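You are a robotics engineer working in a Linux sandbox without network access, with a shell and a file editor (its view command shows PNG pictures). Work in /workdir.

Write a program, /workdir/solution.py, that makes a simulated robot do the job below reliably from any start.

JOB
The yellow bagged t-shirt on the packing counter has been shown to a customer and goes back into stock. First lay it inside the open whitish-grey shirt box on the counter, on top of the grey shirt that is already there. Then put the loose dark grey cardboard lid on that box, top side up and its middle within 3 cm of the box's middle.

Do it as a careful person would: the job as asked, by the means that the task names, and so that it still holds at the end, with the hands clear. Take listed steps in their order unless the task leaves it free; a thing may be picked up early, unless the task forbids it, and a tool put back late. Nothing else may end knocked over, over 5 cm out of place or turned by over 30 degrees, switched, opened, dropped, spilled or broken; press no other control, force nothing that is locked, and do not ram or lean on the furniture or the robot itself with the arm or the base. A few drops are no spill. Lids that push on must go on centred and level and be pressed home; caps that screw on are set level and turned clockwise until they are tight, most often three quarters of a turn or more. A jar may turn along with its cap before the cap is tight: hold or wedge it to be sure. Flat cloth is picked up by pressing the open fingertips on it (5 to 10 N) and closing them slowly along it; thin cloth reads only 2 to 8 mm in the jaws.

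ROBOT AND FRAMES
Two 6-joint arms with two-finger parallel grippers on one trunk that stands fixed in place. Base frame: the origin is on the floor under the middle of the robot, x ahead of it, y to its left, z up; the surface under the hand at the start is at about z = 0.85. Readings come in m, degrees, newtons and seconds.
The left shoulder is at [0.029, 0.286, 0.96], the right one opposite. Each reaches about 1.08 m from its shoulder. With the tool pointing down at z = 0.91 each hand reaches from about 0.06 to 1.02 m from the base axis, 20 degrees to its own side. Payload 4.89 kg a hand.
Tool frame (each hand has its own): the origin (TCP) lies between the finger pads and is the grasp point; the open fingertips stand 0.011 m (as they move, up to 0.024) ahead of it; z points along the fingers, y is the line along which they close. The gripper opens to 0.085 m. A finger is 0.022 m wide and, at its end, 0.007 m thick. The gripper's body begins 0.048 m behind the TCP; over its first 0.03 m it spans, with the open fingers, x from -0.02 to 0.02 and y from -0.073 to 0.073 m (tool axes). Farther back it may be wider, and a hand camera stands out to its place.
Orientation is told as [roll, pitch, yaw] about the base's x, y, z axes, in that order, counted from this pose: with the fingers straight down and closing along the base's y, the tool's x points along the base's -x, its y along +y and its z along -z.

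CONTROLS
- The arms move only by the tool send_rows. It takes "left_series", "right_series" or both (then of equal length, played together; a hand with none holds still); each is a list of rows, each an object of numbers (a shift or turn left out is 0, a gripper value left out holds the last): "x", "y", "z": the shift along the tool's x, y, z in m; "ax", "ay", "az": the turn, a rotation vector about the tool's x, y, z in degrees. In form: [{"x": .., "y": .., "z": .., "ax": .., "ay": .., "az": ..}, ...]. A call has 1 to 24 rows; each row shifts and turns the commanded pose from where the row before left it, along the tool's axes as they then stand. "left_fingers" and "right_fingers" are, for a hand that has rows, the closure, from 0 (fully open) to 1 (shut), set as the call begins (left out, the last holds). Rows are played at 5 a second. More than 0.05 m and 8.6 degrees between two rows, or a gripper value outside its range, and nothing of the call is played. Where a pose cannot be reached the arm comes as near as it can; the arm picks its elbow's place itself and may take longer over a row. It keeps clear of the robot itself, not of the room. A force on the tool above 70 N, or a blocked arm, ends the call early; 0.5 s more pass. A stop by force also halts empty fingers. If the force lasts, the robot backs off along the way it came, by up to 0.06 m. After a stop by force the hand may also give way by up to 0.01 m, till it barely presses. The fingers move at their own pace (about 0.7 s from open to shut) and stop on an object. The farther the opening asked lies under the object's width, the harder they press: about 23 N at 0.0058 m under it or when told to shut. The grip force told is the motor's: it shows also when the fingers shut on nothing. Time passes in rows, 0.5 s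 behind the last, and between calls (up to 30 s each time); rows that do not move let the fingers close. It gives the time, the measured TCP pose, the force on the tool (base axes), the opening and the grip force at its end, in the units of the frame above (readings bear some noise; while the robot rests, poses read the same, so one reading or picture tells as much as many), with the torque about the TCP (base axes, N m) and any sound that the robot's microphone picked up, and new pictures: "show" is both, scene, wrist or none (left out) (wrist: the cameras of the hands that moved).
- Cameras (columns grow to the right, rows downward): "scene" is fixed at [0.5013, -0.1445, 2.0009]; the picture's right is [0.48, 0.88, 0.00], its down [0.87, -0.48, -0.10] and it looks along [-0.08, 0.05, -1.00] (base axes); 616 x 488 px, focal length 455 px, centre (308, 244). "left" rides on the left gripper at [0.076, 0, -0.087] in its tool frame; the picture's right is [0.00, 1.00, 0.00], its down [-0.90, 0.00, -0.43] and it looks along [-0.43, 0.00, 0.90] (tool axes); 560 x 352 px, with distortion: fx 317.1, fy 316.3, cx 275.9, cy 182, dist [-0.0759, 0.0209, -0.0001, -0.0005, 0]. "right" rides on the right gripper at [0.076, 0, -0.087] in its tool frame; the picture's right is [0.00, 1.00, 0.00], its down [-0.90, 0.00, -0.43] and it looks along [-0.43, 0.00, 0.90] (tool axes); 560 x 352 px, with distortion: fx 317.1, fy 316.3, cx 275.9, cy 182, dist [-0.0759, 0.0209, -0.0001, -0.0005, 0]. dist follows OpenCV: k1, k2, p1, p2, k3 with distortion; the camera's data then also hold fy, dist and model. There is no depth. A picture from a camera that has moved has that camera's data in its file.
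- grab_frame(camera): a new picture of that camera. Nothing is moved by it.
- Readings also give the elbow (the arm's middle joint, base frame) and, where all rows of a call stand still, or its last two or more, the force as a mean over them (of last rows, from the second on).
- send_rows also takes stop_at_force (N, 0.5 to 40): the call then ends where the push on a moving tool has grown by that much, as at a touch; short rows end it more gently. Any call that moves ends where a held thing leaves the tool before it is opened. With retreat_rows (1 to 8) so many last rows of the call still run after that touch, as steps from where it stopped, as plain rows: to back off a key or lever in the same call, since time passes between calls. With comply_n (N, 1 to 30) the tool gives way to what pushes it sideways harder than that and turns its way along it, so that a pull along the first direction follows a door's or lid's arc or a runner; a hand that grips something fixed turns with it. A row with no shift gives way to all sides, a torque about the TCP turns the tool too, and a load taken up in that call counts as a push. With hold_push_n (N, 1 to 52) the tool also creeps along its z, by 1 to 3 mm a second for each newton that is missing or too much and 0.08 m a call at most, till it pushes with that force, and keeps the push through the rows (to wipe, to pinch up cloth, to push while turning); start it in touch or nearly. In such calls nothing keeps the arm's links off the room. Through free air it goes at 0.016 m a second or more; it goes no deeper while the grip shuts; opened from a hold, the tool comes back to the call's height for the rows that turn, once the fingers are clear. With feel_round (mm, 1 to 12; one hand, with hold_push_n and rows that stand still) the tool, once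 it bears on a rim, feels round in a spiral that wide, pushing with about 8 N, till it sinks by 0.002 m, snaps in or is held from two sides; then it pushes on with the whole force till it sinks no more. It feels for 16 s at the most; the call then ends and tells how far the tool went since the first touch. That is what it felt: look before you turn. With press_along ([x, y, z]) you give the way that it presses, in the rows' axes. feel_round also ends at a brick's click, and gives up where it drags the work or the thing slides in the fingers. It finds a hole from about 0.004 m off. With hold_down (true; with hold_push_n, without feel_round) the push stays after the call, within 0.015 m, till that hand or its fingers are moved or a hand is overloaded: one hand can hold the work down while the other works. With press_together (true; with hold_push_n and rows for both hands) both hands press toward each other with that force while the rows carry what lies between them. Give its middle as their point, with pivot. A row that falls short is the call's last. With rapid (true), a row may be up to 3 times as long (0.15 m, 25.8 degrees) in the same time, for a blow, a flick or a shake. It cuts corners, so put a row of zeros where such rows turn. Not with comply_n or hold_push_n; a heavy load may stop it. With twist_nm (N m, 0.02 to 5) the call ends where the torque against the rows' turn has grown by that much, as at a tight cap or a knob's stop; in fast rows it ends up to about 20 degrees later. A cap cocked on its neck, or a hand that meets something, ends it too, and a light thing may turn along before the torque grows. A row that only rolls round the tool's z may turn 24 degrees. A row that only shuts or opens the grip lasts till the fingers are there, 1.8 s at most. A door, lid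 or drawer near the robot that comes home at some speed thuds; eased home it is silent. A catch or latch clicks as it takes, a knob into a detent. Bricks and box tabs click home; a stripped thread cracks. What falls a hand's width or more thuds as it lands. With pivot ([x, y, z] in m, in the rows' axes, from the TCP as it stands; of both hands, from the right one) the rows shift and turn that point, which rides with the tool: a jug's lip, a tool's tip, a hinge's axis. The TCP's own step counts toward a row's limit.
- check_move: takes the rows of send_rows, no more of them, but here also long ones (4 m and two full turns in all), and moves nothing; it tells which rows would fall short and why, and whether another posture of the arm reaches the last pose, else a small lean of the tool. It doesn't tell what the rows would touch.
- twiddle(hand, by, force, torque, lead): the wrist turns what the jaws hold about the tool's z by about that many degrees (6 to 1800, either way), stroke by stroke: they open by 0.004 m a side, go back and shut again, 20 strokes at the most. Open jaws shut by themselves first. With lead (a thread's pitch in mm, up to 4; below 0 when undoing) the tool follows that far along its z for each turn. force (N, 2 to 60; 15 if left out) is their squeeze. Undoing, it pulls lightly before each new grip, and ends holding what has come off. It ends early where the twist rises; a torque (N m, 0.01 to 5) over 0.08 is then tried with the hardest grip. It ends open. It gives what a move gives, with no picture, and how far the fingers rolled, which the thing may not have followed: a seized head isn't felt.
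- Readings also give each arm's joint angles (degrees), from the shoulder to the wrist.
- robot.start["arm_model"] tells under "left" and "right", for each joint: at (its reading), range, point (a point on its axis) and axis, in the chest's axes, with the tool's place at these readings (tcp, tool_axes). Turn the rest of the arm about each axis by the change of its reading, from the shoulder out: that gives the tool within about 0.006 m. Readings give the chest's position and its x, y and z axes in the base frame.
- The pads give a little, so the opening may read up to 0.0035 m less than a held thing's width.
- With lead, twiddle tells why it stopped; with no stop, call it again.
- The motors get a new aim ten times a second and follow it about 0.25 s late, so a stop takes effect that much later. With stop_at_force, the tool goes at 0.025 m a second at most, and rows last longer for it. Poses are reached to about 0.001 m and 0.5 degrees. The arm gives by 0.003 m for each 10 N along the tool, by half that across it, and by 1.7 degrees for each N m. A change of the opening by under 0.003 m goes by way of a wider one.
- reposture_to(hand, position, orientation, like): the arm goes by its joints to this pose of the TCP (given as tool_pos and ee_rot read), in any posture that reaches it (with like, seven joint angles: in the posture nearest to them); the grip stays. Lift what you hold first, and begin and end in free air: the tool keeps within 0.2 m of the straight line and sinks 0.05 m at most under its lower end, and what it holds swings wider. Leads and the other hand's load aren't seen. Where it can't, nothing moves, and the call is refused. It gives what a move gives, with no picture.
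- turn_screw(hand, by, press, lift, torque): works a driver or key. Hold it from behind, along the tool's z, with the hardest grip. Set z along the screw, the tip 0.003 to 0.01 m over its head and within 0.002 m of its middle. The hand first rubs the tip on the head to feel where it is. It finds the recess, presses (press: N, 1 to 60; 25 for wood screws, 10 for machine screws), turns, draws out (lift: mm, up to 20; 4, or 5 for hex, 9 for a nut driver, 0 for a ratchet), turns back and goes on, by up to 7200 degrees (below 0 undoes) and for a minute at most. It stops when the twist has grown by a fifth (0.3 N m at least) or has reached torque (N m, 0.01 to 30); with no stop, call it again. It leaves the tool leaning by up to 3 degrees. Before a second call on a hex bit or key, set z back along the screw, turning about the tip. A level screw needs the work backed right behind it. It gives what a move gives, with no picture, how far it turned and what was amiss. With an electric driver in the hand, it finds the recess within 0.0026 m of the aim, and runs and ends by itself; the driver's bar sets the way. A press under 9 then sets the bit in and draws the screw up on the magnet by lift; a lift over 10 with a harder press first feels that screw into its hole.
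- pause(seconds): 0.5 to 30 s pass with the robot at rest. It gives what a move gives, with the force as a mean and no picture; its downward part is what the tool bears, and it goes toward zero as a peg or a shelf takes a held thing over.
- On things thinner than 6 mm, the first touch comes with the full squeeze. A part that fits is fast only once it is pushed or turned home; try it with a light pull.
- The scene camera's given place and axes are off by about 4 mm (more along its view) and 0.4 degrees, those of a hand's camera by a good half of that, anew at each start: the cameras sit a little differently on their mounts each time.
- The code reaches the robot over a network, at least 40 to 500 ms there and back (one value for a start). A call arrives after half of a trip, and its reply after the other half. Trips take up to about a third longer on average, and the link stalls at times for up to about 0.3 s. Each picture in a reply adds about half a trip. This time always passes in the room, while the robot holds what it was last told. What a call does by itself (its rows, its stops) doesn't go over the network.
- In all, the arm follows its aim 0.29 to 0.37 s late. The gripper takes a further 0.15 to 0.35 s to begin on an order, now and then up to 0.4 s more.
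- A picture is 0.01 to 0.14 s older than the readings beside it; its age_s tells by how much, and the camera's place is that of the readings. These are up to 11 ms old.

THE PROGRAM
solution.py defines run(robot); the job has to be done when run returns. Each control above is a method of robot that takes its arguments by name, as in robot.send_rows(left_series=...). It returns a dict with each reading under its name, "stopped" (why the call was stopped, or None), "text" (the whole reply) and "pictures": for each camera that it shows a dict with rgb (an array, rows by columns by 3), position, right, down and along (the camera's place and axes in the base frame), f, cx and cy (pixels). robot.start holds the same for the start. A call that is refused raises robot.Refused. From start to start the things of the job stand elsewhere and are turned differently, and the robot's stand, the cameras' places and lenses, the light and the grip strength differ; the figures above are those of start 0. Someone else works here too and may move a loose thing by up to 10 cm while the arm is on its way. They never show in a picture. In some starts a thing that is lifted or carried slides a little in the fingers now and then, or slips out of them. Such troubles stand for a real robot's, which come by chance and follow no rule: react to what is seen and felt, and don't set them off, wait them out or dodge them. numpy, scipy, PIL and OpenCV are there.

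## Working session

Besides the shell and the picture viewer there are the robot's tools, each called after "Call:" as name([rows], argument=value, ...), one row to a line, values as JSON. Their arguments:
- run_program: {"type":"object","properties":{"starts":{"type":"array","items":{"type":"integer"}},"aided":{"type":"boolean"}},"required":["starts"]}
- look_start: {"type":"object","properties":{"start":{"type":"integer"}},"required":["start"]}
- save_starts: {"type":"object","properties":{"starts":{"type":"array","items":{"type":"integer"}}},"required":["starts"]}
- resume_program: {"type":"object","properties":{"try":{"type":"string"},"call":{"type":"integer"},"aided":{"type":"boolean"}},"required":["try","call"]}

Start 0 reads:
time_s: 0.0
left_tool_pos: [0.5329, 0.1738, 1.1633]
left_ee_rot: [0.0, 0.0, 0.0]
left_ft_force: [-0.6, 0.2, -0.1]
left_ft_torque: [-0.01, 0.03, -0.01]
left_gripper_width: 0.0851
left_finger_force: 0.0
left_joint angles: [13.0, 3.4, 0.0, 83.5, 86.9, 90.0, 13.0]
left_elbow: [0.0813, 0.4085, 1.3848]
right_tool_pos: [0.549, -0.3301, 1.2141]
right_ee_rot: [0.0, 0.0, 0.0]
right_ft_force: [-0.3, -0.3, -0.4]
right_ft_torque: [0.0, -0.01, -0.02]
right_gripper_width: 0.0853
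right_finger_force: 0.0
right_joint angles: [-5.2, -0.9, 0.0, 80.4, 79.5, 90.0, -5.2]
right_elbow: [0.0566, -0.4112, 1.3855]
chest position: [-0.0001, 0.0, 0.9601]
chest axes: [[1.0, 0.0004, 0.0], [-0.0004, 1.0, 0.0], [0.0, 0.0, 1.0]]
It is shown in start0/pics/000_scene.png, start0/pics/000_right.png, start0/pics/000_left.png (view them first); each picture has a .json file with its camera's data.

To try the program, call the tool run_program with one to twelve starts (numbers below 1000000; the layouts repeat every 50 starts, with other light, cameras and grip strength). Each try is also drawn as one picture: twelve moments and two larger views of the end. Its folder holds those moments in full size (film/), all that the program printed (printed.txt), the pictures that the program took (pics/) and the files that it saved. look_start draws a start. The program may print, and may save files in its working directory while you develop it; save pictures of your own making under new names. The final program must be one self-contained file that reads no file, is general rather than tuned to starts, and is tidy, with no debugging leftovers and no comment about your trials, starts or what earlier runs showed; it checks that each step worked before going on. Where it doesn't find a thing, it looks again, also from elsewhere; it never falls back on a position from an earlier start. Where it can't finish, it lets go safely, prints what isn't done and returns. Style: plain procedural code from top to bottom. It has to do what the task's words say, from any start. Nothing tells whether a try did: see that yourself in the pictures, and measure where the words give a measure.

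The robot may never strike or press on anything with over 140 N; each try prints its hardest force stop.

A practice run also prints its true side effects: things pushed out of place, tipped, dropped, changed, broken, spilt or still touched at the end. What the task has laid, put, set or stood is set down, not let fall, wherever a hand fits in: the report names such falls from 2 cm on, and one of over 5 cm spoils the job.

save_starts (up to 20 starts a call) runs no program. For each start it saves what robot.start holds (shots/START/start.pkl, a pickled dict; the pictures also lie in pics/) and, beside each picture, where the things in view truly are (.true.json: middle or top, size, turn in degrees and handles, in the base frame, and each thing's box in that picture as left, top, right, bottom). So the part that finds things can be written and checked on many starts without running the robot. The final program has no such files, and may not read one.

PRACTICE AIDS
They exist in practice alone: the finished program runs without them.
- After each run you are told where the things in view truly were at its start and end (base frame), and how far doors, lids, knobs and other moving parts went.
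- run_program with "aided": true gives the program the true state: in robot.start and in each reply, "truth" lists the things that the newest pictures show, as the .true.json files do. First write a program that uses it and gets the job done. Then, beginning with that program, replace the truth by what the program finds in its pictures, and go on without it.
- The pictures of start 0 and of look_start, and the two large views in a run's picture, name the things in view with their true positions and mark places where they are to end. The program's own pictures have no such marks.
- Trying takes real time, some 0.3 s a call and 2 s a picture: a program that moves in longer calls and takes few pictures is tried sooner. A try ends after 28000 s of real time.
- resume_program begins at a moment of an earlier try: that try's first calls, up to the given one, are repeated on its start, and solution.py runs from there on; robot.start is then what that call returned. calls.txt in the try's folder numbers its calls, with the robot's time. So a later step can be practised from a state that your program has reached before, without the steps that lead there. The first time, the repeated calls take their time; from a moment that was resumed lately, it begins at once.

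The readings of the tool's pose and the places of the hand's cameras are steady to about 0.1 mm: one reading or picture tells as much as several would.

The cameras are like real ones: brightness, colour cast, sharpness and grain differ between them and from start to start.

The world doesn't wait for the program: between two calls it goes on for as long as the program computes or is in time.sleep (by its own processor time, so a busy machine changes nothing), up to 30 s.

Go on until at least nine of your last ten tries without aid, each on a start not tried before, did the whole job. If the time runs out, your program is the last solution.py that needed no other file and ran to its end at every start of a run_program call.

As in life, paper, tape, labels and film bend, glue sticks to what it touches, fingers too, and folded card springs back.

```bash
cd /workdir; ls -laR . | head -50; cat start0/pics/*.json; python3 -c "import numpy, scipy, cv2, PIL; print(numpy.__version__, scipy.__version__, cv2.__version__, PIL.__version__)"; nproc; python3 --version
```

```text
.:
total 16
drwxr-xr-x  4 agent agent 4096 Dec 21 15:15 .
drwxr-xr-x 22 root  root  4096 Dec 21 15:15 ..
drwxr-xr-x  2 agent agent 4096 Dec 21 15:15 pics
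drwxr-xr-x  3 agent agent 4096 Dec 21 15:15 start0

./pics:
total 8
drwxr-xr-x 2 agent agent 4096 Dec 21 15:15 .
drwxr-xr-x 4 agent agent 4096 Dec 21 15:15 ..

./start0:
total 12
drwxr-xr-x 3 agent agent 4096 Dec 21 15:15 .
drwxr-xr-x 4 agent agent 4096 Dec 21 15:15 ..
drwxr-xr-x 2 agent agent 4096 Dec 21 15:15 pics

./start0/pics:
total 948
drwxr-xr-x 2 agent agent   4096 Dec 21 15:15 .
drwxr-xr-x 3 agent agent   4096 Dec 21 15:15 ..
-rw-r--r-- 1 agent agent    274 Jan  1  1970 000_left.json
-rw-r--r-- 1 agent agent 243739 Jan  1  1970 000_left.png
-rw-r--r-- 1 agent agent    276 Jan  1  1970 000_right.json
-rw-r--r-- 1 agent agent 249467 Jan  1  1970 000_right.png
-rw-r--r-- 1 agent agent    196 Jan  1  1970 000_scene.json
-rw-r--r-- 1 agent agent 450593 Jan  1  1970 000_scene.png
{"position": [0.4574, 0.1744, 1.2503], "right": [-0.0007, 1.0, 0.001], "down": [0.9025, 0.0002, 0.4307], "along": [0.4307, 0.0013, -0.9025], "f": 317.1, "cx": 275.9, "cy": 182.0, "fy": 316.3, "dist": [-0.0759, 0.0209, -0.0001, -0.0005, 0], "model": "radial", "age_s": 0.045}{"position": [0.4731, -0.3307, 1.3008], "right": [-0.0008, 1.0, 0.0011], "down": [0.9023, 0.0002, 0.4309], "along": [0.4309, 0.0014, -0.9023], "f": 317.1, "cx": 275.9, "cy": 182.0, "fy": 316.3, "dist": [-0.0759, 0.0209, -0.0001, -0.0005, 0], "model": "radial", "age_s": 0.035}{"position": [0.5013, -0.1445, 2.0009], "right": [0.4841, 0.875, 0.0], "down": [0.871, -0.4819, -0.0955], "along": [-0.0836, 0.0462, -0.9954], "f": 455.2, "cx": 308.0, "cy": 244.0, "age_s": 0.036}2.3.5 1.16.1 4.12.0 12.3.0
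2
Python 3.13.15
```

View /workdir/start0/pics/000_scene.png

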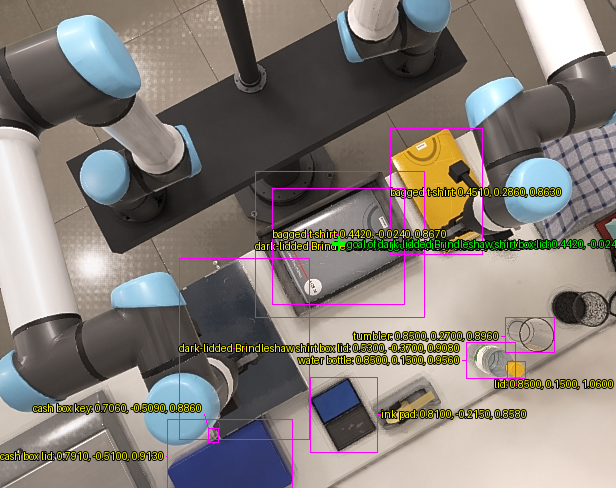

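View /workdir/start0/pics/000_right.png

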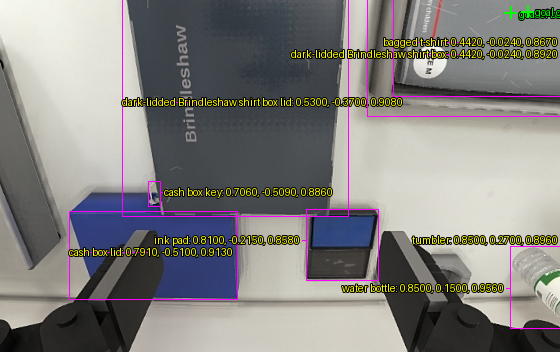

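View /workdir/start0/pics/000_left.png

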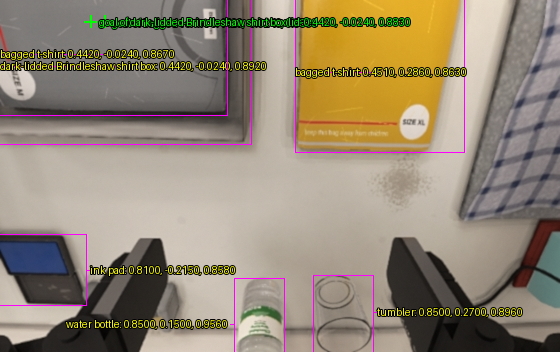

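Call:
save_starts(starts=[0,1,2,3,4,5,6,7,8,9,10,11,12,13,14,15,16,17,18,19])

```text
shots/0: start.pkl, pics/000_scene.true.json, pics/000_right.true.json, pics/000_left.true.json
shots/1: start.pkl, pics/000_scene.true.json, pics/000_right.true.json, pics/000_left.true.json
shots/2: start.pkl, pics/000_scene.true.json, pics/000_right.true.json, pics/000_left.true.json
shots/3: start.pkl, pics/000_scene.true.json, pics/000_right.true.json, pics/000_left.true.json
shots/4: start.pkl, pics/000_scene.true.json, pics/000_right.true.json, pics/000_left.true.json
shots/5: start.pkl, pics/000_scene.true.json, pics/000_right.true.json, pics/000_left.true.json
shots/6: start.pkl, pics/000_scene.true.json, pics/000_right.true.json, pics/000_left.true.json
shots/7: start.pkl, pics/000_scene.true.json, pics/000_right.true.json, pics/000_left.true.json
shots/8: start.pkl, pics/000_scene.true.json, pics/000_right.true.json, pics/000_left.true.json
shots/9: start.pkl, pics/000_scene.true.json, pics/000_right.true.json, pics/000_left.true.json
shots/10: start.pkl, pics/000_scene.true.json, pics/000_right.true.json, pics/000_left.true.json
shots/11: start.pkl, pics/000_scene.true.json, pics/000_right.true.json, pics/000_left.true.json
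shots/12: start.pkl, pics/000_scene.true.json, pics/000_right.true.json, pics/000_left.true.json
shots/13: start.pkl, pics/000_scene.true.json, pics/000_right.true.json, pics/000_left.true.json
shots/14: start.pkl, pics/000_scene.true.json, pics/000_right.true.json, pics/000_left.true.json
shots/15: start.pkl, pics/000_scene.true.json, pics/000_right.true.json, pics/000_left.true.json
shots/16: start.pkl, pics/000_scene.true.json, pics/000_right.true.json, pics/000_left.true.json
shots/17: start.pkl, pics/000_scene.true.json, pics/000_right.true.json, pics/000_left.true.json
shots/18: start.pkl, pics/000_scene.true.json, pics/000_right.true.json, pics/000_left.true.json
shots/19: start.pkl, pics/000_scene.true.json, pics/000_right.true.json, pics/000_left.true.json
```

```bash
cd /workdir; cat shots/0/pics/000_scene.true.json; echo; python3 -c "
import pickle
s=pickle.load(open('shots/0/start.pkl','rb'))
for k,v in s.items():
    if k=='pictures':
        for c,p in v.items():
            print(c,{a:(b if a!='rgb' else b.shape) for a,b in p.items()})
    else: print(k,repr(v))
"; ls shots/0/pics
```

```text
{"time_s": 0.0, "things": [{"name": "bagged t-shirt", "centre": [0.451, 0.286, 0.863], "size": [0.177, 0.288, 0.026], "yaw": 89.0, "tilt": 0, "foot_top_z": [0.85, 0.876], "box": [390, 128, 482, 254]}, {"name": "dark-lidded Brindleshaw shirt box", "top": [0.442, -0.024, 0.853], "size": [0.213, 0.327], "yaw": -2.0}, {"name": "dark-lidded Brindleshaw shirt box lid", "centre": [0.53, -0.37, 0.908], "size": [0.236, 0.35, 0.034], "yaw": 90.0, "tilt": 0, "foot_top_z": [0.891, 0.925], "box": [179, 258, 309, 439]}, {"name": "dark-lidded Brindleshaw shirt box", "centre": [0.442, -0.024, 0.892], "size": [0.225, 0.339, 0.085], "yaw": -2.0, "tilt": 0, "foot_top_z": [0.85, 0.935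], "box": [255, 171, 424, 317]}, {"name": "lid", "centre": [0.85, 0.15, 1.06], "size": [0.032, 0.032, 0.013], "yaw": -90.0, "tilt": 0, "foot_top_z": [1.053, 1.066], "box": [507, 361, 525, 378]}, {"name": "bagged t-shirt", "centre": [0.442, -0.024, 0.867], "size": [0.201, 0.288, 0.026], "yaw": -2.0, "tilt": 0, "foot_top_z": [0.854, 0.88], "box": [272, 188, 404, 304]}, {"name": "water bottle", "centre": [0.85, 0.15, 0.956], "size": [0.064, 0.064, 0.213], "yaw": -90.0, "tilt": 0, "foot_top_z": [0.85, 1.063], "box": [466, 342, 515, 378]}, {"name": "cash box key", "centre": [0.706, -0.509, 0.886], "handles": [[0.686, -0.51, 0.884]], "moves": "turns", "axis": [-1.0, 0.0, 0.0], "pivot": [0.708, -0.51, 0.884], "now": 0.0, "shut_open": [0.0, 90.0], "box": [208, 428, 218, 442]}, {"name": "cash box lid", "centre": [0.791, -0.51, 0.913], "handles": [[0.711, -0.51, 0.913]], "moves": "turns", "axis": [0.0, 1.0, 0.0], "pivot": [0.875, -0.51, 0.91], "now": -0.0, "shut_open": [0.0, 105.0], "box": [167, 419, 292, 488]}, {"name": "tumbler", "centre": [0.85, 0.27, 0.896], "size": [0.08, 0.078, 0.092], "yaw": -90.0, "tilt": 0, "foot_top_z": [0.85, 0.942], "box": [505, 317, 554, 352]}, {"name": "ink pad", "centre": [0.81, -0.215, 0.858], "size": [0.11, 0.144, 0.016], "yaw": -90.0, "tilt": 0, "foot_top_z": [0.85, 0.866], "box": [310, 377, 377, 452]}]}
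stopped None
text 'time_s: 0.0\nleft_tool_pos: [0.5329, 0.1738, 1.1633]\nleft_ee_rot: [0.0, 0.0, 0.0]\nleft_ft_force: [-0.6, 0.2, -0.1]\nleft_ft_torque: [-0.01, 0.03, -0.01]\nleft_gripper_width: 0.0851\nleft_finger_force: 0.0\nleft_joint angles: [13.0, 3.4, 0.0, 83.5, 86.9, 90.0, 13.0]\nleft_elbow: [0.0813, 0.4085, 1.3848]\nright_tool_pos: [0.549, -0.3301, 1.2141]\nright_ee_rot: [0.0, 0.0, 0.0]\nright_ft_force: [-0.3, -0.3, -0.4]\nright_ft_torque: [0.0, -0.01, -0.02]\nright_gripper_width: 0.0853\nright_finger_force: 0.0\nright_joint angles: [-5.2, -0.9, 0.0, 80.4, 79.5, 90.0, -5.2]\nright_elbow: [0.0566, -0.4112, 1.3855]\nchest position: [-0.0001, 0.0, 0.9601]\nchest axes: [[1.0, 0.0004, 0.0], [-0.0004, 1.0, 0.0], [0.0, 0.0, 1.0]]'
time_s 0.0
left_tool_pos [0.5329, 0.1738, 1.1633]
left_ee_rot [0.0, 0.0, 0.0]
left_ft_force [-0.6, 0.2, -0.1]
left_ft_torque [-0.01, 0.03, -0.01]
left_gripper_width 0.0851
left_finger_force 0.0
left_joint angles [13.0, 3.4, 0.0, 83.5, 86.9, 90.0, 13.0]
left_elbow [0.0813, 0.4085, 1.3848]
right_tool_pos [0.549, -0.3301, 1.2141]
right_ee_rot [0.0, 0.0, 0.0]
right_ft_force [-0.3, -0.3, -0.4]
right_ft_torque [0.0, -0.01, -0.02]
right_gripper_width 0.0853
right_finger_force 0.0
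right_joint angles [-5.2, -0.9, 0.0, 80.4, 79.5, 90.0, -5.2]
right_elbow [0.0566, -0.4112, 1.3855]
chest position [-0.0001, 0.0, 0.9601]
chest axes [[1.0, 0.0004, 0.0], [-0.0004, 1.0, 0.0], [0.0, 0.0, 1.0]]
scene {'position': array([ 0.5013, -0.1445,  2.0009]), 'right': array([0.4841, 0.875 , 0.    ]), 'down': array([ 0.871 , -0.4819, -0.0955]), 'along': array([-0.0836,  0.0462, -0.9954]), 'f': 455.2, 'cx': 308.0, 'cy': 244.0, 'age_s': 0.036, 'rgb': (488, 616, 3)}
right {'position': array([ 0.4731, -0.3307,  1.3008]), 'right': array([-8.0e-04,  1.0e+00,  1.1e-03]), 'down': array([9.023e-01, 2.000e-04, 4.309e-01]), 'along': array([ 0.4309,  0.0014, -0.9023]), 'f': 317.1, 'cx': 275.9, 'cy': 182.0, 'fy': 316.3, 'dist': array([-0.0759,  0.0209, -0.0001, -0.0005,  0.    ]), 'model': 'radial', 'age_s': 0.035, 'rgb': (352, 560, 3)}
left {'position': array([0.4574, 0.1744, 1.2503]), 'right': array([-7.e-04,  1.e+00,  1.e-03]), 'down': array([9.025e-01, 2.000e-04, 4.307e-01]), 'along': array([ 0.4307,  0.0013, -0.9025]), 'f': 317.1, 'cx': 275.9, 'cy': 182.0, 'fy': 316.3, 'dist': array([-0.0759,  0.0209, -0.0001, -0.0005,  0.    ]), 'model': 'radial', 'age_s': 0.045, 'rgb': (352, 560, 3)}
arm_model {'left': {'at': [12.99, 3.37, 0.0, 83.55, 86.92, 90.0, 13.01], 'range': [[-170.0, 170.0], [-95.0, 112.0], [0.0, 0.0], [2.0, 164.0], [-66.0, 273.0], [-170.0, 170.0], [-175.0, 175.0]], 'point': [[0.06, 0.42, 0.0], [0.029, 0.2855, 0.0], [0.029, 0.2855, 0.0], [0.0828, 0.4076, 0.4243], [0.4642, 0.3196, 0.4454], [0.4356, 0.1958, 0.4454], [0.5331, 0.1734, 0.3454]], 'axis': [[0.0, 0.0, -1.0], [0.2248, 0.9744, 0.0], [0.0, 0.0, 0.0], [0.2248, 0.9744, 0.0], [-0.2248, -0.9744, 0.0], [0.9744, -0.2248, 0.0], [0.0, 0.0001, 1.0]], 'slides': [False, False, False, False, False, False, False], 'tcp': [0.5331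, 0.1733, 0.2033], 'tool_axes': [[-1.0, -0.0004, 0.0], [-0.0004, 1.0, -0.0001], [0.0, -0.0001, -1.0]]}, 'right': {'at': [-5.23, -0.89, 0.0, 80.41, 79.51, 90.0, -5.24], 'range': [[-170.0, 170.0], [-95.0, 112.0], [0.0, 0.0], [2.0, 164.0], [-66.0, 273.0], [-170.0, 170.0], [-175.0, 175.0]], 'point': [[0.06, -0.42, 0.0], [0.0726, -0.2826, 0.0], [0.0726, -0.2826, 0.0], [0.0541, -0.4124, 0.4249], [0.4379, -0.4475, 0.4963], [0.4495, -0.3211, 0.4963], [0.5491, -0.3302, 0.3963]], 'axis': [[0.0, 0.0, 1.0], [0.0911, 0.9958, 0.0], [0.0, 0.0, 0.0], [0.0911, 0.9958, 0.0], [-0.0911, -0.9958, 0.0], [-0.9958, 0.0911, 0.0001], [-0.0001, 0.0, -1.0]], 'slides': [False, False, False, False, False, False, False], 'tcp': [0.549, -0.3302, 0.2542], 'tool_axes': [[-1.0, -0.0003, 0.0001], [-0.0003, 1.0, 0.0], [-0.0001, 0.0, -1.0]]}}
000_left.json
000_left.png
000_left.true.json
000_right.json
000_right.png
000_right.true.json
000_scene.json
000_scene.png
000_scene.true.json
```

```bash
cd /workdir; cat > tab.py <<'E'
import json,sys,pickle,glob,os
for s in sorted(int(os.path.basename(p)) for p in glob.glob('shots/*')):
    T={}
    for c in ['scene','left','right']:
        for t in json.load(open(f'shots/{s}/pics/000_{c}.true.json'))['things']:
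            if 'centre' in t: T[(t['name'],tuple(t['centre']))]=t
    st=pickle.load(open(f'shots/{s}/start.pkl','rb'))
    print('---',s, st['left_tool_pos'],st['right_tool_pos'],st['pictures']['scene']['position'],st['pictures']['scene']['f'], st['chest position'])
    oth=[]
    for k,t in T.items():
        if 'shirt' in k[0]: print('   ',k[0][-22:],t['centre'],t.get('size'),t.get('yaw'),t.get('tilt'),t.get('foot_top_z'))
        else: oth.append((k[0],k[1]))
    print('     ',oth)
E
python3 tab.py
python3 -c "
from PIL import Image
for g in range(5):
    im=Image.new('RGB',(616*2,488*2))
    for i in range(4):
        im.paste(Image.open(f'shots/{g*4+i}/pics/000_scene.png'),((i%2)*616,(i//2)*488))
    im.save(f'pics/m{g}.png')
"
```

```text
--- 0 [0.5329, 0.1738, 1.1633] [0.549, -0.3301, 1.2141] [ 0.5013 -0.1445  2.0009] 455.2 [-0.0001, 0.0, 0.9601]
    bagged t-shirt [0.451, 0.286, 0.863] [0.177, 0.288, 0.026] 89.0 0 [0.85, 0.876]
    ndleshaw shirt box lid [0.53, -0.37, 0.908] [0.236, 0.35, 0.034] 90.0 0 [0.891, 0.925]
     Brindleshaw shirt box [0.442, -0.024, 0.892] [0.225, 0.339, 0.085] -2.0 0 [0.85, 0.935]
    bagged t-shirt [0.442, -0.024, 0.867] [0.201, 0.288, 0.026] -2.0 0 [0.854, 0.88]
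      [('lid', (0.85, 0.15, 1.06)), ('water bottle', (0.85, 0.15, 0.956)), ('cash box key', (0.706, -0.509, 0.886)), ('cash box lid', (0.791, -0.51, 0.913)), ('tumbler', (0.85, 0.27, 0.896)), ('ink pad', (0.81, -0.215, 0.858))]
--- 1 [0.4965, 0.2604, 1.2141] [0.5356, -0.1655, 1.1382] [0.1307 0.0693 1.9089] 600.3 [0.0001, 0.0001, 0.96]
    bagged t-shirt [0.455, 0.315, 0.863] [0.177, 0.288, 0.026] 95.0 0 [0.85, 0.876]
    ndleshaw shirt box lid [0.53, -0.32, 0.908] [0.236, 0.35, 0.034] 90.0 0 [0.891, 0.925]
     Brindleshaw shirt box [0.598, 0.027, 0.892] [0.225, 0.339, 0.085] 77.0 0 [0.85, 0.935]
    Brivenn t-shirt carton [0.53, -0.32, 0.886] [0.228, 0.12, 0.072] 90.0 0 [0.85, 0.922]
    bagged t-shirt [0.598, 0.027, 0.867] [0.201, 0.288, 0.026] 77.0 0 [0.854, 0.88]
      [('ink pad', (0.754, -0.22, 0.858)), ('lid', (0.85, 0.2, 1.06)), ('tape dispenser', (0.86, -0.02, 0.886))]
--- 2 [0.6003, 0.3811, 1.1123] [0.5436, -0.1367, 1.1413] [ 0.4936 -0.0904  2.0064] 426.3 [0.0001, 0.0, 0.96]
    bagged t-shirt [0.432, 0.356, 0.863] [0.177, 0.288, 0.026] -4.0 0 [0.85, 0.876]
    ndleshaw shirt box lid [0.53, -0.27, 0.908] [0.236, 0.35, 0.034] 90.0 0 [0.891, 0.925]
     Brindleshaw shirt box [0.537, 0.052, 0.892] [0.225, 0.339, 0.085] -86.0 0 [0.85, 0.935]
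    bagged t-shirt [0.537, 0.052, 0.867] [0.201, 0.288, 0.026] -86.0 0 [0.854, 0.88]
      [('lid', (0.85, 0.25, 1.06)), ('water bottle', (0.85, 0.25, 0.956)), ('tumbler', (0.85, 0.37, 0.896)), ('ink pad', (0.76, -0.17, 0.858)), ('pen pot', (0.86, 0.51, 0.899)), ('iron plug', (0.935, 0.59, 1.05)), ('cash box key', (0.706, -0.409, 0.886)), ('iron cord', (0.874, 0.624, 0.901)), ('cash box lid', (0.791, -0.41, 0.913)), ('handkerchief', (0.529, 0.732, 0.863)), ('tabletop ironing board', (0.53, 0.73, 0.856))]
--- 3 [0.5016, 0.2505, 1.1719] [0.5144, -0.2229, 1.176] [ 0.7869 -0.2653  1.9332] 458.8 [-0.0001, 0.0001, 0.96]
    bagged t-shirt [0.541, 0.28, 0.863] [0.177, 0.288, 0.026] 90.0 0 [0.85, 0.876]
    ndleshaw shirt box lid [0.58, -0.37, 0.908] [0.236, 0.35, 0.034] 90.0 0 [0.891, 0.925]
     Brindleshaw shirt box [0.659, 0.008, 0.892] [0.225, 0.339, 0.085] 75.0 0 [0.85, 0.935]
    bagged t-shirt [0.659, 0.008, 0.867] [0.201, 0.288, 0.026] 75.0 0 [0.854, 0.88]
      [('lid', (0.9, 0.15, 1.06)), ('ink pad', (0.831, -0.27, 0.858))]
--- 4 [0.5407, 0.1479, 1.1134] [0.6256, -0.332, 1.139] [ 0.2878 -0.1875  1.9111] 565.7 [-0.0, 0.0001, 0.96]
    bagged t-shirt [0.576, 0.265, 0.863] [0.177, 0.288, 0.026] 90.0 0 [0.85, 0.876]
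    ndleshaw shirt box lid [0.58, -0.37, 0.908] [0.236, 0.35, 0.034] 90.0 0 [0.891, 0.925]
     Brindleshaw shirt box [0.653, -0.019, 0.892] [0.225, 0.339, 0.085] -100.0 0 [0.85, 0.935]
    bagged t-shirt [0.653, -0.019, 0.867] [0.201, 0.288, 0.026] -100.0 0 [0.854, 0.88]
      [('ink pad', (0.803, -0.27, 0.858)), ('cash box key', (0.756, -0.509, 0.886)), ('cash box lid', (0.841, -0.51, 0.913)), ('cash box', (0.84, -0.51, 0.88)), ('water bottle', (0.9, 0.15, 0.956)), ('tumbler', (0.9, 0.27, 0.896))]
--- 5 [0.6058, 0.2227, 1.131] [0.5009, -0.2519, 1.21] [ 0.1789 -0.0922  1.8531] 653.3 [0.0001, 0.0001, 0.9601]
    bagged t-shirt [0.605, 0.229, 0.863] [0.177, 0.288, 0.026] 86.0 0 [0.85, 0.876]
    ndleshaw shirt box lid [0.53, -0.32, 0.908] [0.236, 0.35, 0.034] 90.0 0 [0.891, 0.925]
     Brindleshaw shirt box [0.611, 0.0, 0.892] [0.225, 0.339, 0.085] 90.0 0 [0.85, 0.935]
    bagged t-shirt [0.611, 0.0, 0.867] [0.201, 0.288, 0.026] 90.0 0 [0.854, 0.88]
      [('water bottle', (0.85, 0.2, 0.956)), ('tumbler', (0.85, 0.32, 0.896)), ('pen pot', (0.86, 0.46, 0.899)), ('cash box key', (0.706, -0.459, 0.886)), ('tape dispenser', (0.86, -0.02, 0.886))]
--- 6 [0.5182, 0.2144, 1.142] [0.4978, -0.2578, 1.2158] [ 0.528  -0.1017  1.9723] 523.1 [0.0001, 0.0, 0.9601]
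    bagged t-shirt [0.581, 0.278, 0.863] [0.177, 0.288, 0.026] 111.0 0 [0.85, 0.876]
    ndleshaw shirt box lid [0.58, -0.32, 0.908] [0.236, 0.35, 0.034] 90.0 0 [0.891, 0.925]
     Brindleshaw shirt box [0.672, -0.027, 0.892] [0.225, 0.339, 0.085] -87.0 0 [0.85, 0.935]
    bagged t-shirt [0.672, -0.027, 0.867] [0.201, 0.288, 0.026] -87.0 0 [0.854, 0.88]
      [('lid', (0.9, 0.2, 1.06)), ('water bottle', (0.9, 0.2, 0.956))]
--- 7 [0.53, 0.1828, 1.1556] [0.4852, -0.2801, 1.1643] [ 0.4429 -0.3524  1.9411] 468.2 [-0.0001, -0.0002, 0.96]
    bagged t-shirt [0.613, 0.308, 0.863] [0.177, 0.288, 0.026] -175.0 0 [0.85, 0.876]
    ndleshaw shirt box lid [0.53, -0.32, 0.908] [0.236, 0.35, 0.034] 90.0 0 [0.891, 0.925]
     Brindleshaw shirt box [0.468, -0.052, 0.892] [0.225, 0.339, 0.085] 90.0 0 [0.85, 0.935]
    bagged t-shirt [0.468, -0.052, 0.867] [0.201, 0.288, 0.026] 90.0 0 [0.854, 0.88]
      [('lid', (0.85, 0.2, 1.06)), ('water bottle', (0.85, 0.2, 0.956)), ('ink pad', (0.739, -0.22, 0.858)), ('cash box key', (0.706, -0.459, 0.886)), ('cash box lid', (0.791, -0.46, 0.913)), ('tumbler', (0.85, 0.32, 0.896))]
--- 8 [0.4488, 0.1538, 1.2117] [0.4765, -0.2953, 1.1779] [ 0.7603 -0.0688  1.939 ] 596.9 [-0.0001, -0.0001, 0.9599]
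    bagged t-shirt [0.62, 0.181, 0.863] [0.177, 0.288, 0.026] 70.0 0 [0.85, 0.876]
    ndleshaw shirt box lid [0.63, -0.37, 0.908] [0.236, 0.35, 0.034] 90.0 0 [0.891, 0.925]
     Brindleshaw shirt box [0.68, -0.085, 0.892] [0.225, 0.339, 0.085] 90.0 0 [0.85, 0.935]
    Brivenn t-shirt carton [0.63, -0.37, 0.886] [0.228, 0.12, 0.072] 90.0 0 [0.85, 0.922]
    bagged t-shirt [0.68, -0.085, 0.867] [0.201, 0.288, 0.026] 90.0 0 [0.854, 0.88]
      []
--- 9 [0.5124, 0.2273, 1.193] [0.4596, -0.1169, 1.212] [0.8271 0.2241 1.949 ] 552.3 [-0.0, -0.0001, 0.96]
    bagged t-shirt [0.542, 0.401, 0.863] [0.177, 0.288, 0.026] 76.0 0 [0.85, 0.876]
    ndleshaw shirt box lid [0.58, -0.27, 0.908] [0.236, 0.35, 0.034] 90.0 0 [0.891, 0.925]
     Brindleshaw shirt box [0.622, 0.059, 0.892] [0.225, 0.339, 0.085] -97.0 0 [0.85, 0.935]
    Brivenn t-shirt carton [0.58, -0.27, 0.886] [0.228, 0.12, 0.072] 90.0 0 [0.85, 0.922]
    bagged t-shirt [0.622, 0.059, 0.867] [0.201, 0.288, 0.026] -97.0 0 [0.854, 0.88]
      [('lid', (0.9, 0.25, 1.06))]
--- 10 [0.4519, 0.1443, 1.2144] [0.5179, -0.2915, 1.211] [ 0.7084 -0.0634  1.9652] 605.3 [-0.0001, 0.0, 0.9599]
    bagged t-shirt [0.654, 0.299, 0.863] [0.177, 0.288, 0.026] -5.0 0 [0.85, 0.876]
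    ndleshaw shirt box lid [0.53, -0.32, 0.908] [0.236, 0.35, 0.034] 90.0 0 [0.891, 0.925]
     Brindleshaw shirt box [0.523, -0.02, 0.892] [0.225, 0.339, 0.085] 79.0 0 [0.85, 0.935]
    Brivenn t-shirt carton [0.53, -0.32, 0.886] [0.228, 0.12, 0.072] 90.0 0 [0.85, 0.922]
    bagged t-shirt [0.523, -0.02, 0.867] [0.201, 0.288, 0.026] 79.0 0 [0.854, 0.88]
      [('cash box key', (0.706, -0.459, 0.886)), ('lid', (0.85, 0.2, 1.06)), ('cash box lid', (0.791, -0.46, 0.913))]
--- 11 [0.4939, 0.2649, 1.197] [0.5127, -0.2268, 1.1859] [0.6261 0.1017 1.9961] 475.0 [0.0001, 0.0002, 0.96]
    bagged t-shirt [0.585, 0.36, 0.863] [0.177, 0.288, 0.026] -105.0 0 [0.85, 0.876]
    ndleshaw shirt box lid [0.58, -0.32, 0.908] [0.236, 0.35, 0.034] 90.0 0 [0.891, 0.925]
     Brindleshaw shirt box [0.608, 0.062, 0.892] [0.225, 0.339, 0.085] 107.0 0 [0.85, 0.935]
    Brivenn t-shirt carton [0.58, -0.32, 0.886] [0.228, 0.12, 0.072] 90.0 0 [0.85, 0.922]
    bagged t-shirt [0.608, 0.062, 0.867] [0.201, 0.288, 0.026] 107.0 0 [0.854, 0.88]
      [('lid', (0.9, 0.2, 1.06))]
--- 12 [0.5267, 0.1919, 1.1692] [0.4902, -0.271, 1.1117] [ 0.5554 -0.1733  1.966 ] 482.3 [0.0001, -0.0, 0.9601]
    bagged t-shirt [0.599, 0.271, 0.863] [0.177, 0.288, 0.026] -39.0 0 [0.85, 0.876]
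    ndleshaw shirt box lid [0.58, -0.32, 0.908] [0.236, 0.35, 0.034] 90.0 0 [0.891, 0.925]
     Brindleshaw shirt box [0.63, -0.04, 0.892] [0.225, 0.339, 0.085] 90.0 0 [0.85, 0.935]
    Brivenn t-shirt carton [0.58, -0.32, 0.886] [0.228, 0.12, 0.072] 90.0 0 [0.85, 0.922]
    bagged t-shirt [0.63, -0.04, 0.867] [0.201, 0.288, 0.026] 90.0 0 [0.854, 0.88]
      [('lid', (0.9, 0.2, 1.06)), ('cash box key', (0.756, -0.459, 0.886)), ('ink pad', (0.86, -0.26, 0.858)), ('water bottle', (0.9, 0.2, 0.956)), ('cash box lid', (0.841, -0.46, 0.913))]
--- 13 [0.5159, 0.2191, 1.1191] [0.5731, -0.2623, 1.1567] [0.6289 0.187  1.957 ] 484.1 [0.0, -0.0001, 0.9598]
    bagged t-shirt [0.57, 0.306, 0.863] [0.177, 0.288, 0.026] 90.0 0 [0.85, 0.876]
    ndleshaw shirt box lid [0.58, -0.37, 0.908] [0.236, 0.35, 0.034] 90.0 0 [0.891, 0.925]
     Brindleshaw shirt box [0.605, -0.014, 0.892] [0.225, 0.339, 0.085] -84.0 0 [0.85, 0.935]
    Brivenn t-shirt carton [0.58, -0.37, 0.886] [0.228, 0.12, 0.072] 90.0 0 [0.85, 0.922]
    bagged t-shirt [0.605, -0.014, 0.867] [0.201, 0.288, 0.026] -84.0 0 [0.854, 0.88]
      [('lid', (0.9, 0.15, 1.06)), ('ink pad', (0.86, -0.244, 0.858)), ('cash box key', (0.756, -0.509, 0.886)), ('water bottle', (0.9, 0.15, 0.956)), ('cash box lid', (0.841, -0.51, 0.913))]
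--- 14 [0.5074, 0.2383, 1.1342] [0.5235, -0.2005, 1.1966] [ 0.4323 -0.2043  1.9819] 530.0 [0.0001, 0.0, 0.96]
    bagged t-shirt [0.575, 0.364, 0.863] [0.177, 0.288, 0.026] 79.0 0 [0.85, 0.876]
    ndleshaw shirt box lid [0.58, -0.32, 0.908] [0.236, 0.35, 0.034] 90.0 0 [0.891, 0.925]
     Brindleshaw shirt box [0.557, 0.068, 0.892] [0.225, 0.339, 0.085] -98.0 0 [0.85, 0.935]
    bagged t-shirt [0.557, 0.068, 0.867] [0.201, 0.288, 0.026] -98.0 0 [0.854, 0.88]
      [('lid', (0.9, 0.2, 1.06)), ('water bottle', (0.9, 0.2, 0.956)), ('ink pad', (0.826, -0.22, 0.858))]
--- 15 [0.5137, 0.224, 1.1258] [0.5115, -0.2294, 1.172] [0.7031 0.1523 1.9648] 507.6 [-0.0, 0.0001, 0.9601]
    bagged t-shirt [0.656, 0.311, 0.863] [0.177, 0.288, 0.026] 93.0 0 [0.85, 0.876]
    ndleshaw shirt box lid [0.63, -0.37, 0.908] [0.236, 0.35, 0.034] 90.0 0 [0.891, 0.925]
     Brindleshaw shirt box [0.67, -0.064, 0.892] [0.225, 0.339, 0.085] 102.0 0 [0.85, 0.935]
    Brivenn t-shirt carton [0.63, -0.37, 0.886] [0.228, 0.12, 0.072] 90.0 0 [0.85, 0.922]
    bagged t-shirt [0.67, -0.064, 0.867] [0.201, 0.288, 0.026] 102.0 0 [0.854, 0.88]
      [('lid', (0.95, 0.15, 1.06))]
--- 16 [0.521, 0.2064, 1.1225] [0.5276, -0.1894, 1.1629] [ 0.8387 -0.1667  1.9038] 515.2 [0.0001, 0.0, 0.96]
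    bagged t-shirt [0.677, 0.368, 0.863] [0.177, 0.288, 0.026] 91.0 0 [0.85, 0.876]
    ndleshaw shirt box lid [0.58, -0.27, 0.908] [0.236, 0.35, 0.034] 90.0 0 [0.891, 0.925]
     Brindleshaw shirt box [0.566, 0.04, 0.892] [0.225, 0.339, 0.085] -67.0 0 [0.85, 0.935]
    Brivenn t-shirt carton [0.58, -0.27, 0.886] [0.228, 0.12, 0.072] 90.0 0 [0.85, 0.922]
    bagged t-shirt [0.566, 0.04, 0.867] [0.201, 0.288, 0.026] -67.0 0 [0.854, 0.88]
      [('lid', (0.9, 0.25, 1.06)), ('cash box key', (0.756, -0.409, 0.886)), ('water bottle', (0.9, 0.25, 0.956))]
--- 17 [0.5396, 0.2602, 1.1854] [0.5617, -0.2514, 1.1186] [0.7194 0.0471 1.9889] 571.1 [-0.0001, 0.0001, 0.96]
    bagged t-shirt [0.612, 0.319, 0.863] [0.177, 0.288, 0.026] -126.0 0 [0.85, 0.876]
    ndleshaw shirt box lid [0.58, -0.32, 0.908] [0.236, 0.35, 0.034] 90.0 0 [0.891, 0.925]
     Brindleshaw shirt box [0.571, 0.0, 0.892] [0.225, 0.339, 0.085] 90.0 0 [0.85, 0.935]
    Brivenn t-shirt carton [0.58, -0.32, 0.886] [0.228, 0.12, 0.072] 90.0 0 [0.85, 0.922]
    bagged t-shirt [0.571, 0.0, 0.867] [0.201, 0.288, 0.026] 90.0 0 [0.854, 0.88]
      [('ink pad', (0.801, -0.22, 0.858)), ('cash box key', (0.756, -0.459, 0.886)), ('cash box lid', (0.841, -0.46, 0.913)), ('cash box', (0.84, -0.46, 0.88)), ('water bottle', (0.9, 0.2, 0.956))]
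--- 18 [0.5366, 0.1614, 1.1734] [0.5226, -0.2022, 1.1755] [ 0.4205 -0.2021  1.9814] 578.1 [0.0, 0.0, 0.9602]
    bagged t-shirt [0.545, 0.278, 0.863] [0.177, 0.288, 0.026] -70.0 0 [0.85, 0.876]
    ndleshaw shirt box lid [0.58, -0.37, 0.908] [0.236, 0.35, 0.034] 90.0 0 [0.891, 0.925]
     Brindleshaw shirt box [0.594, -0.022, 0.892] [0.225, 0.339, 0.085] 80.0 0 [0.85, 0.935]
    Brivenn t-shirt carton [0.58, -0.37, 0.886] [0.228, 0.12, 0.072] 90.0 0 [0.85, 0.922]
    bagged t-shirt [0.594, -0.022, 0.867] [0.201, 0.288, 0.026] 80.0 0 [0.854, 0.88]
      [('ink pad', (0.812, -0.27, 0.858)), ('water bottle', (0.9, 0.15, 0.956))]
--- 19 [0.5225, 0.2028, 1.1753] [0.5832, -0.1925, 1.1122] [ 0.2104 -0.0277  1.8954] 615.6 [-0.0, 0.0, 0.9599]
    bagged t-shirt [0.634, 0.306, 0.863] [0.177, 0.288, 0.026] -72.0 0 [0.85, 0.876]
    ndleshaw shirt box lid [0.58, -0.32, 0.908] [0.236, 0.35, 0.034] 90.0 0 [0.891, 0.925]
     Brindleshaw shirt box [0.655, 0.019, 0.892] [0.225, 0.339, 0.085] -83.0 0 [0.85, 0.935]
    Brivenn t-shirt carton [0.58, -0.32, 0.886] [0.228, 0.12, 0.072] 90.0 0 [0.85, 0.922]
    bagged t-shirt [0.655, 0.019, 0.867] [0.201, 0.288, 0.026] -83.0 0 [0.854, 0.88]
      [('lid', (0.9, 0.2, 1.06)), ('ink pad', (0.916, -0.22, 0.858)), ('cash box lid', (0.841, -0.46, 0.913)), ('tape dispenser', (0.91, -0.02, 0.886)), ('cash box', (0.84, -0.46, 0.88)), ('water bottle', (0.9, 0.2, 0.956))]
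```

View /workdir/pics/m0.png

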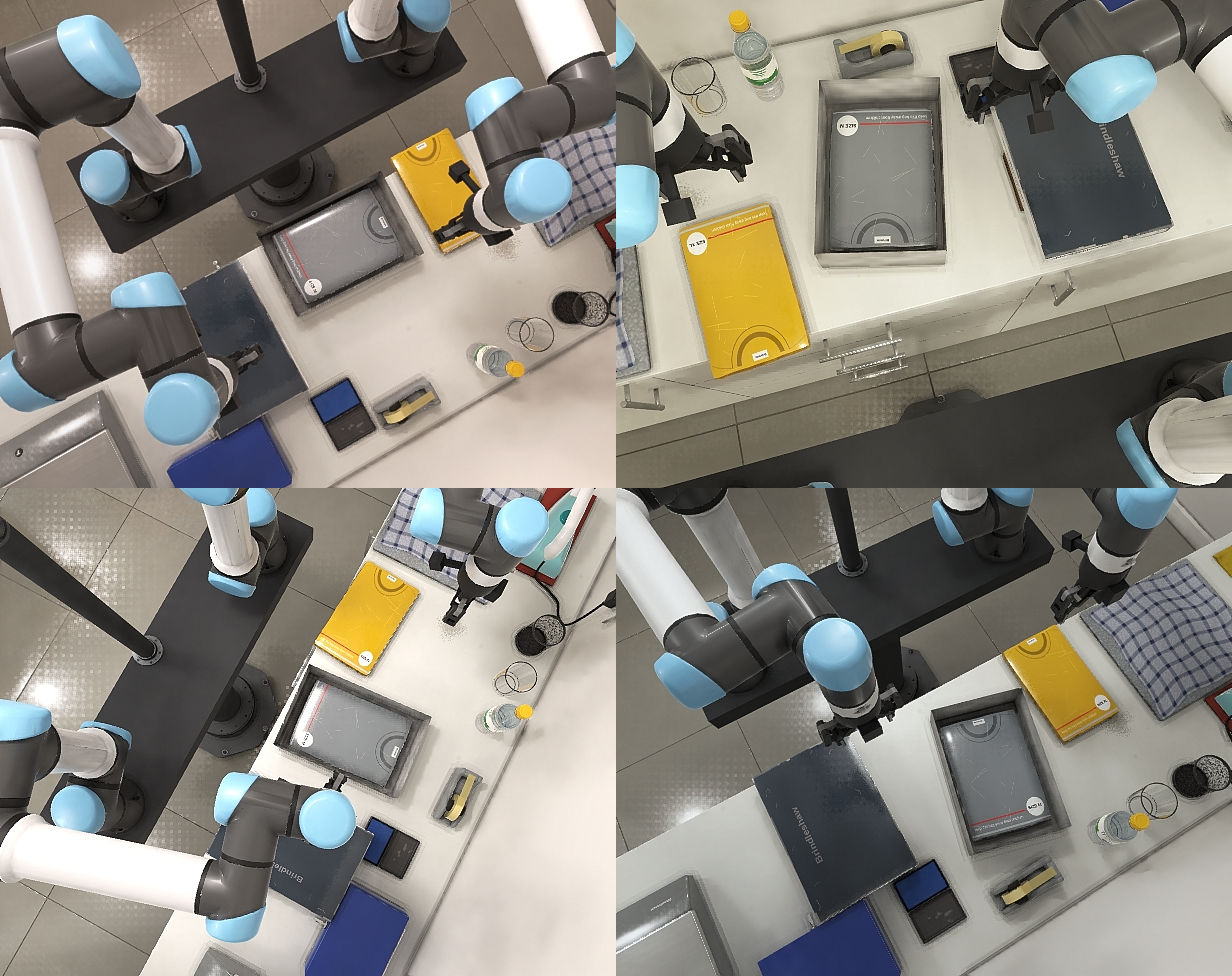

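View /workdir/pics/m1.png

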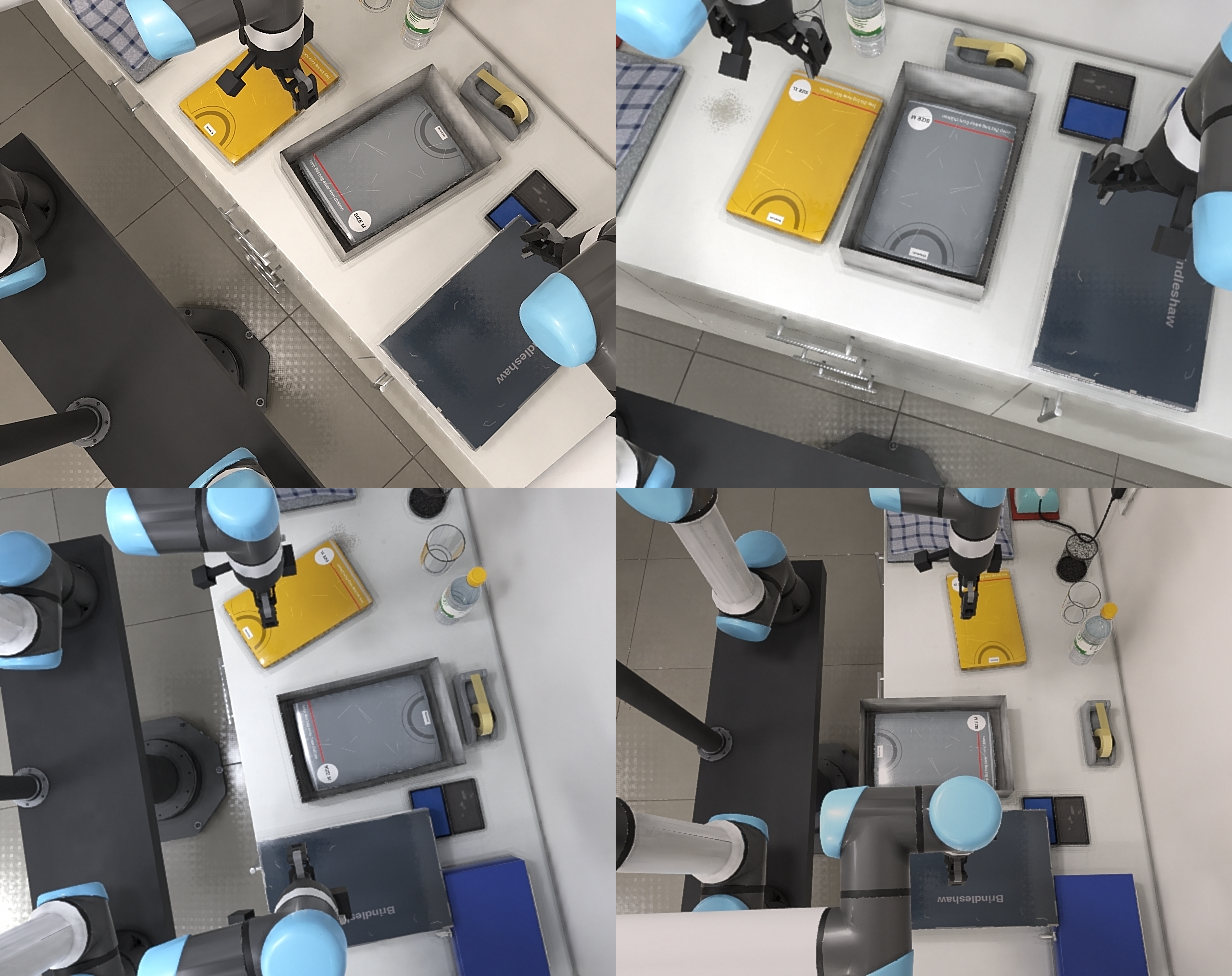

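View /workdir/pics/m2.png

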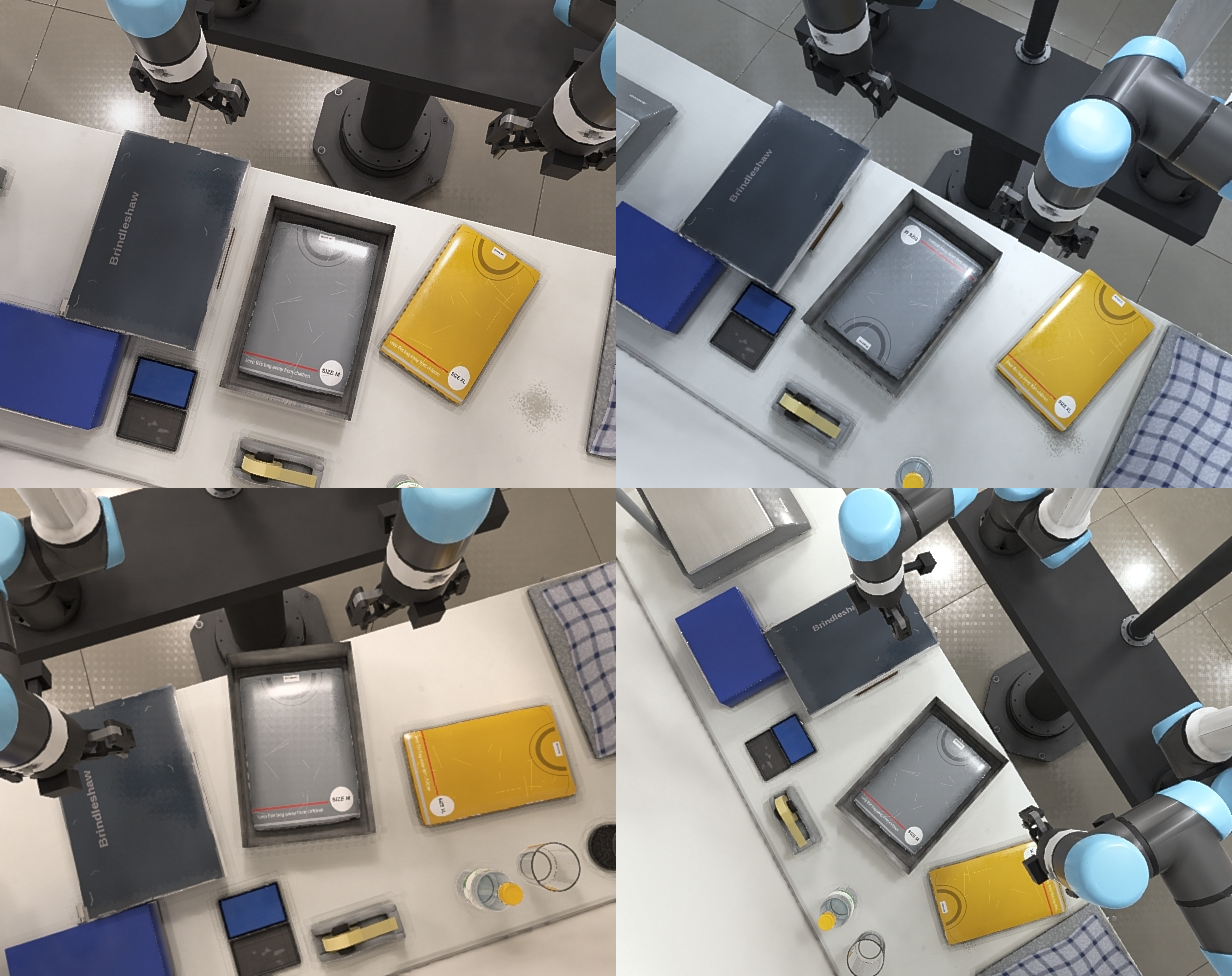

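Call:
save_starts(starts=[20,21,22,23,24,25,26,27,28,29,30,31,32,33,34,35,36,37,38,39])

```text
shots/20: start.pkl, pics/000_scene.true.json, pics/000_right.true.json, pics/000_left.true.json
shots/21: start.pkl, pics/000_scene.true.json, pics/000_right.true.json, pics/000_left.true.json
shots/22: start.pkl, pics/000_scene.true.json, pics/000_right.true.json, pics/000_left.true.json
shots/23: start.pkl, pics/000_scene.true.json, pics/000_right.true.json, pics/000_left.true.json
shots/24: start.pkl, pics/000_scene.true.json, pics/000_right.true.json, pics/000_left.true.json
shots/25: start.pkl, pics/000_scene.true.json, pics/000_right.true.json, pics/000_left.true.json
shots/26: start.pkl, pics/000_scene.true.json, pics/000_right.true.json, pics/000_left.true.json
shots/27: start.pkl, pics/000_scene.true.json, pics/000_right.true.json, pics/000_left.true.json
shots/28: start.pkl, pics/000_scene.true.json, pics/000_right.true.json, pics/000_left.true.json
shots/29: start.pkl, pics/000_scene.true.json, pics/000_right.true.json, pics/000_left.true.json
shots/30: start.pkl, pics/000_scene.true.json, pics/000_right.true.json, pics/000_left.true.json
shots/31: start.pkl, pics/000_scene.true.json, pics/000_right.true.json, pics/000_left.true.json
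shots/32: start.pkl, pics/000_scene.true.json, pics/000_right.true.json, pics/000_left.true.json
shots/33: start.pkl, pics/000_scene.true.json, pics/000_right.true.json, pics/000_left.true.json
shots/34: start.pkl, pics/000_scene.true.json, pics/000_right.true.json, pics/000_left.true.json
shots/35: start.pkl, pics/000_scene.true.json, pics/000_right.true.json, pics/000_left.true.json
shots/36: start.pkl, pics/000_scene.true.json, pics/000_right.true.json, pics/000_left.true.json
shots/37: start.pkl, pics/000_scene.true.json, pics/000_right.true.json, pics/000_left.true.json
shots/38: start.pkl, pics/000_scene.true.json, pics/000_right.true.json, pics/000_left.true.json
shots/39: start.pkl, pics/000_scene.true.json, pics/000_right.true.json, pics/000_left.true.json
```

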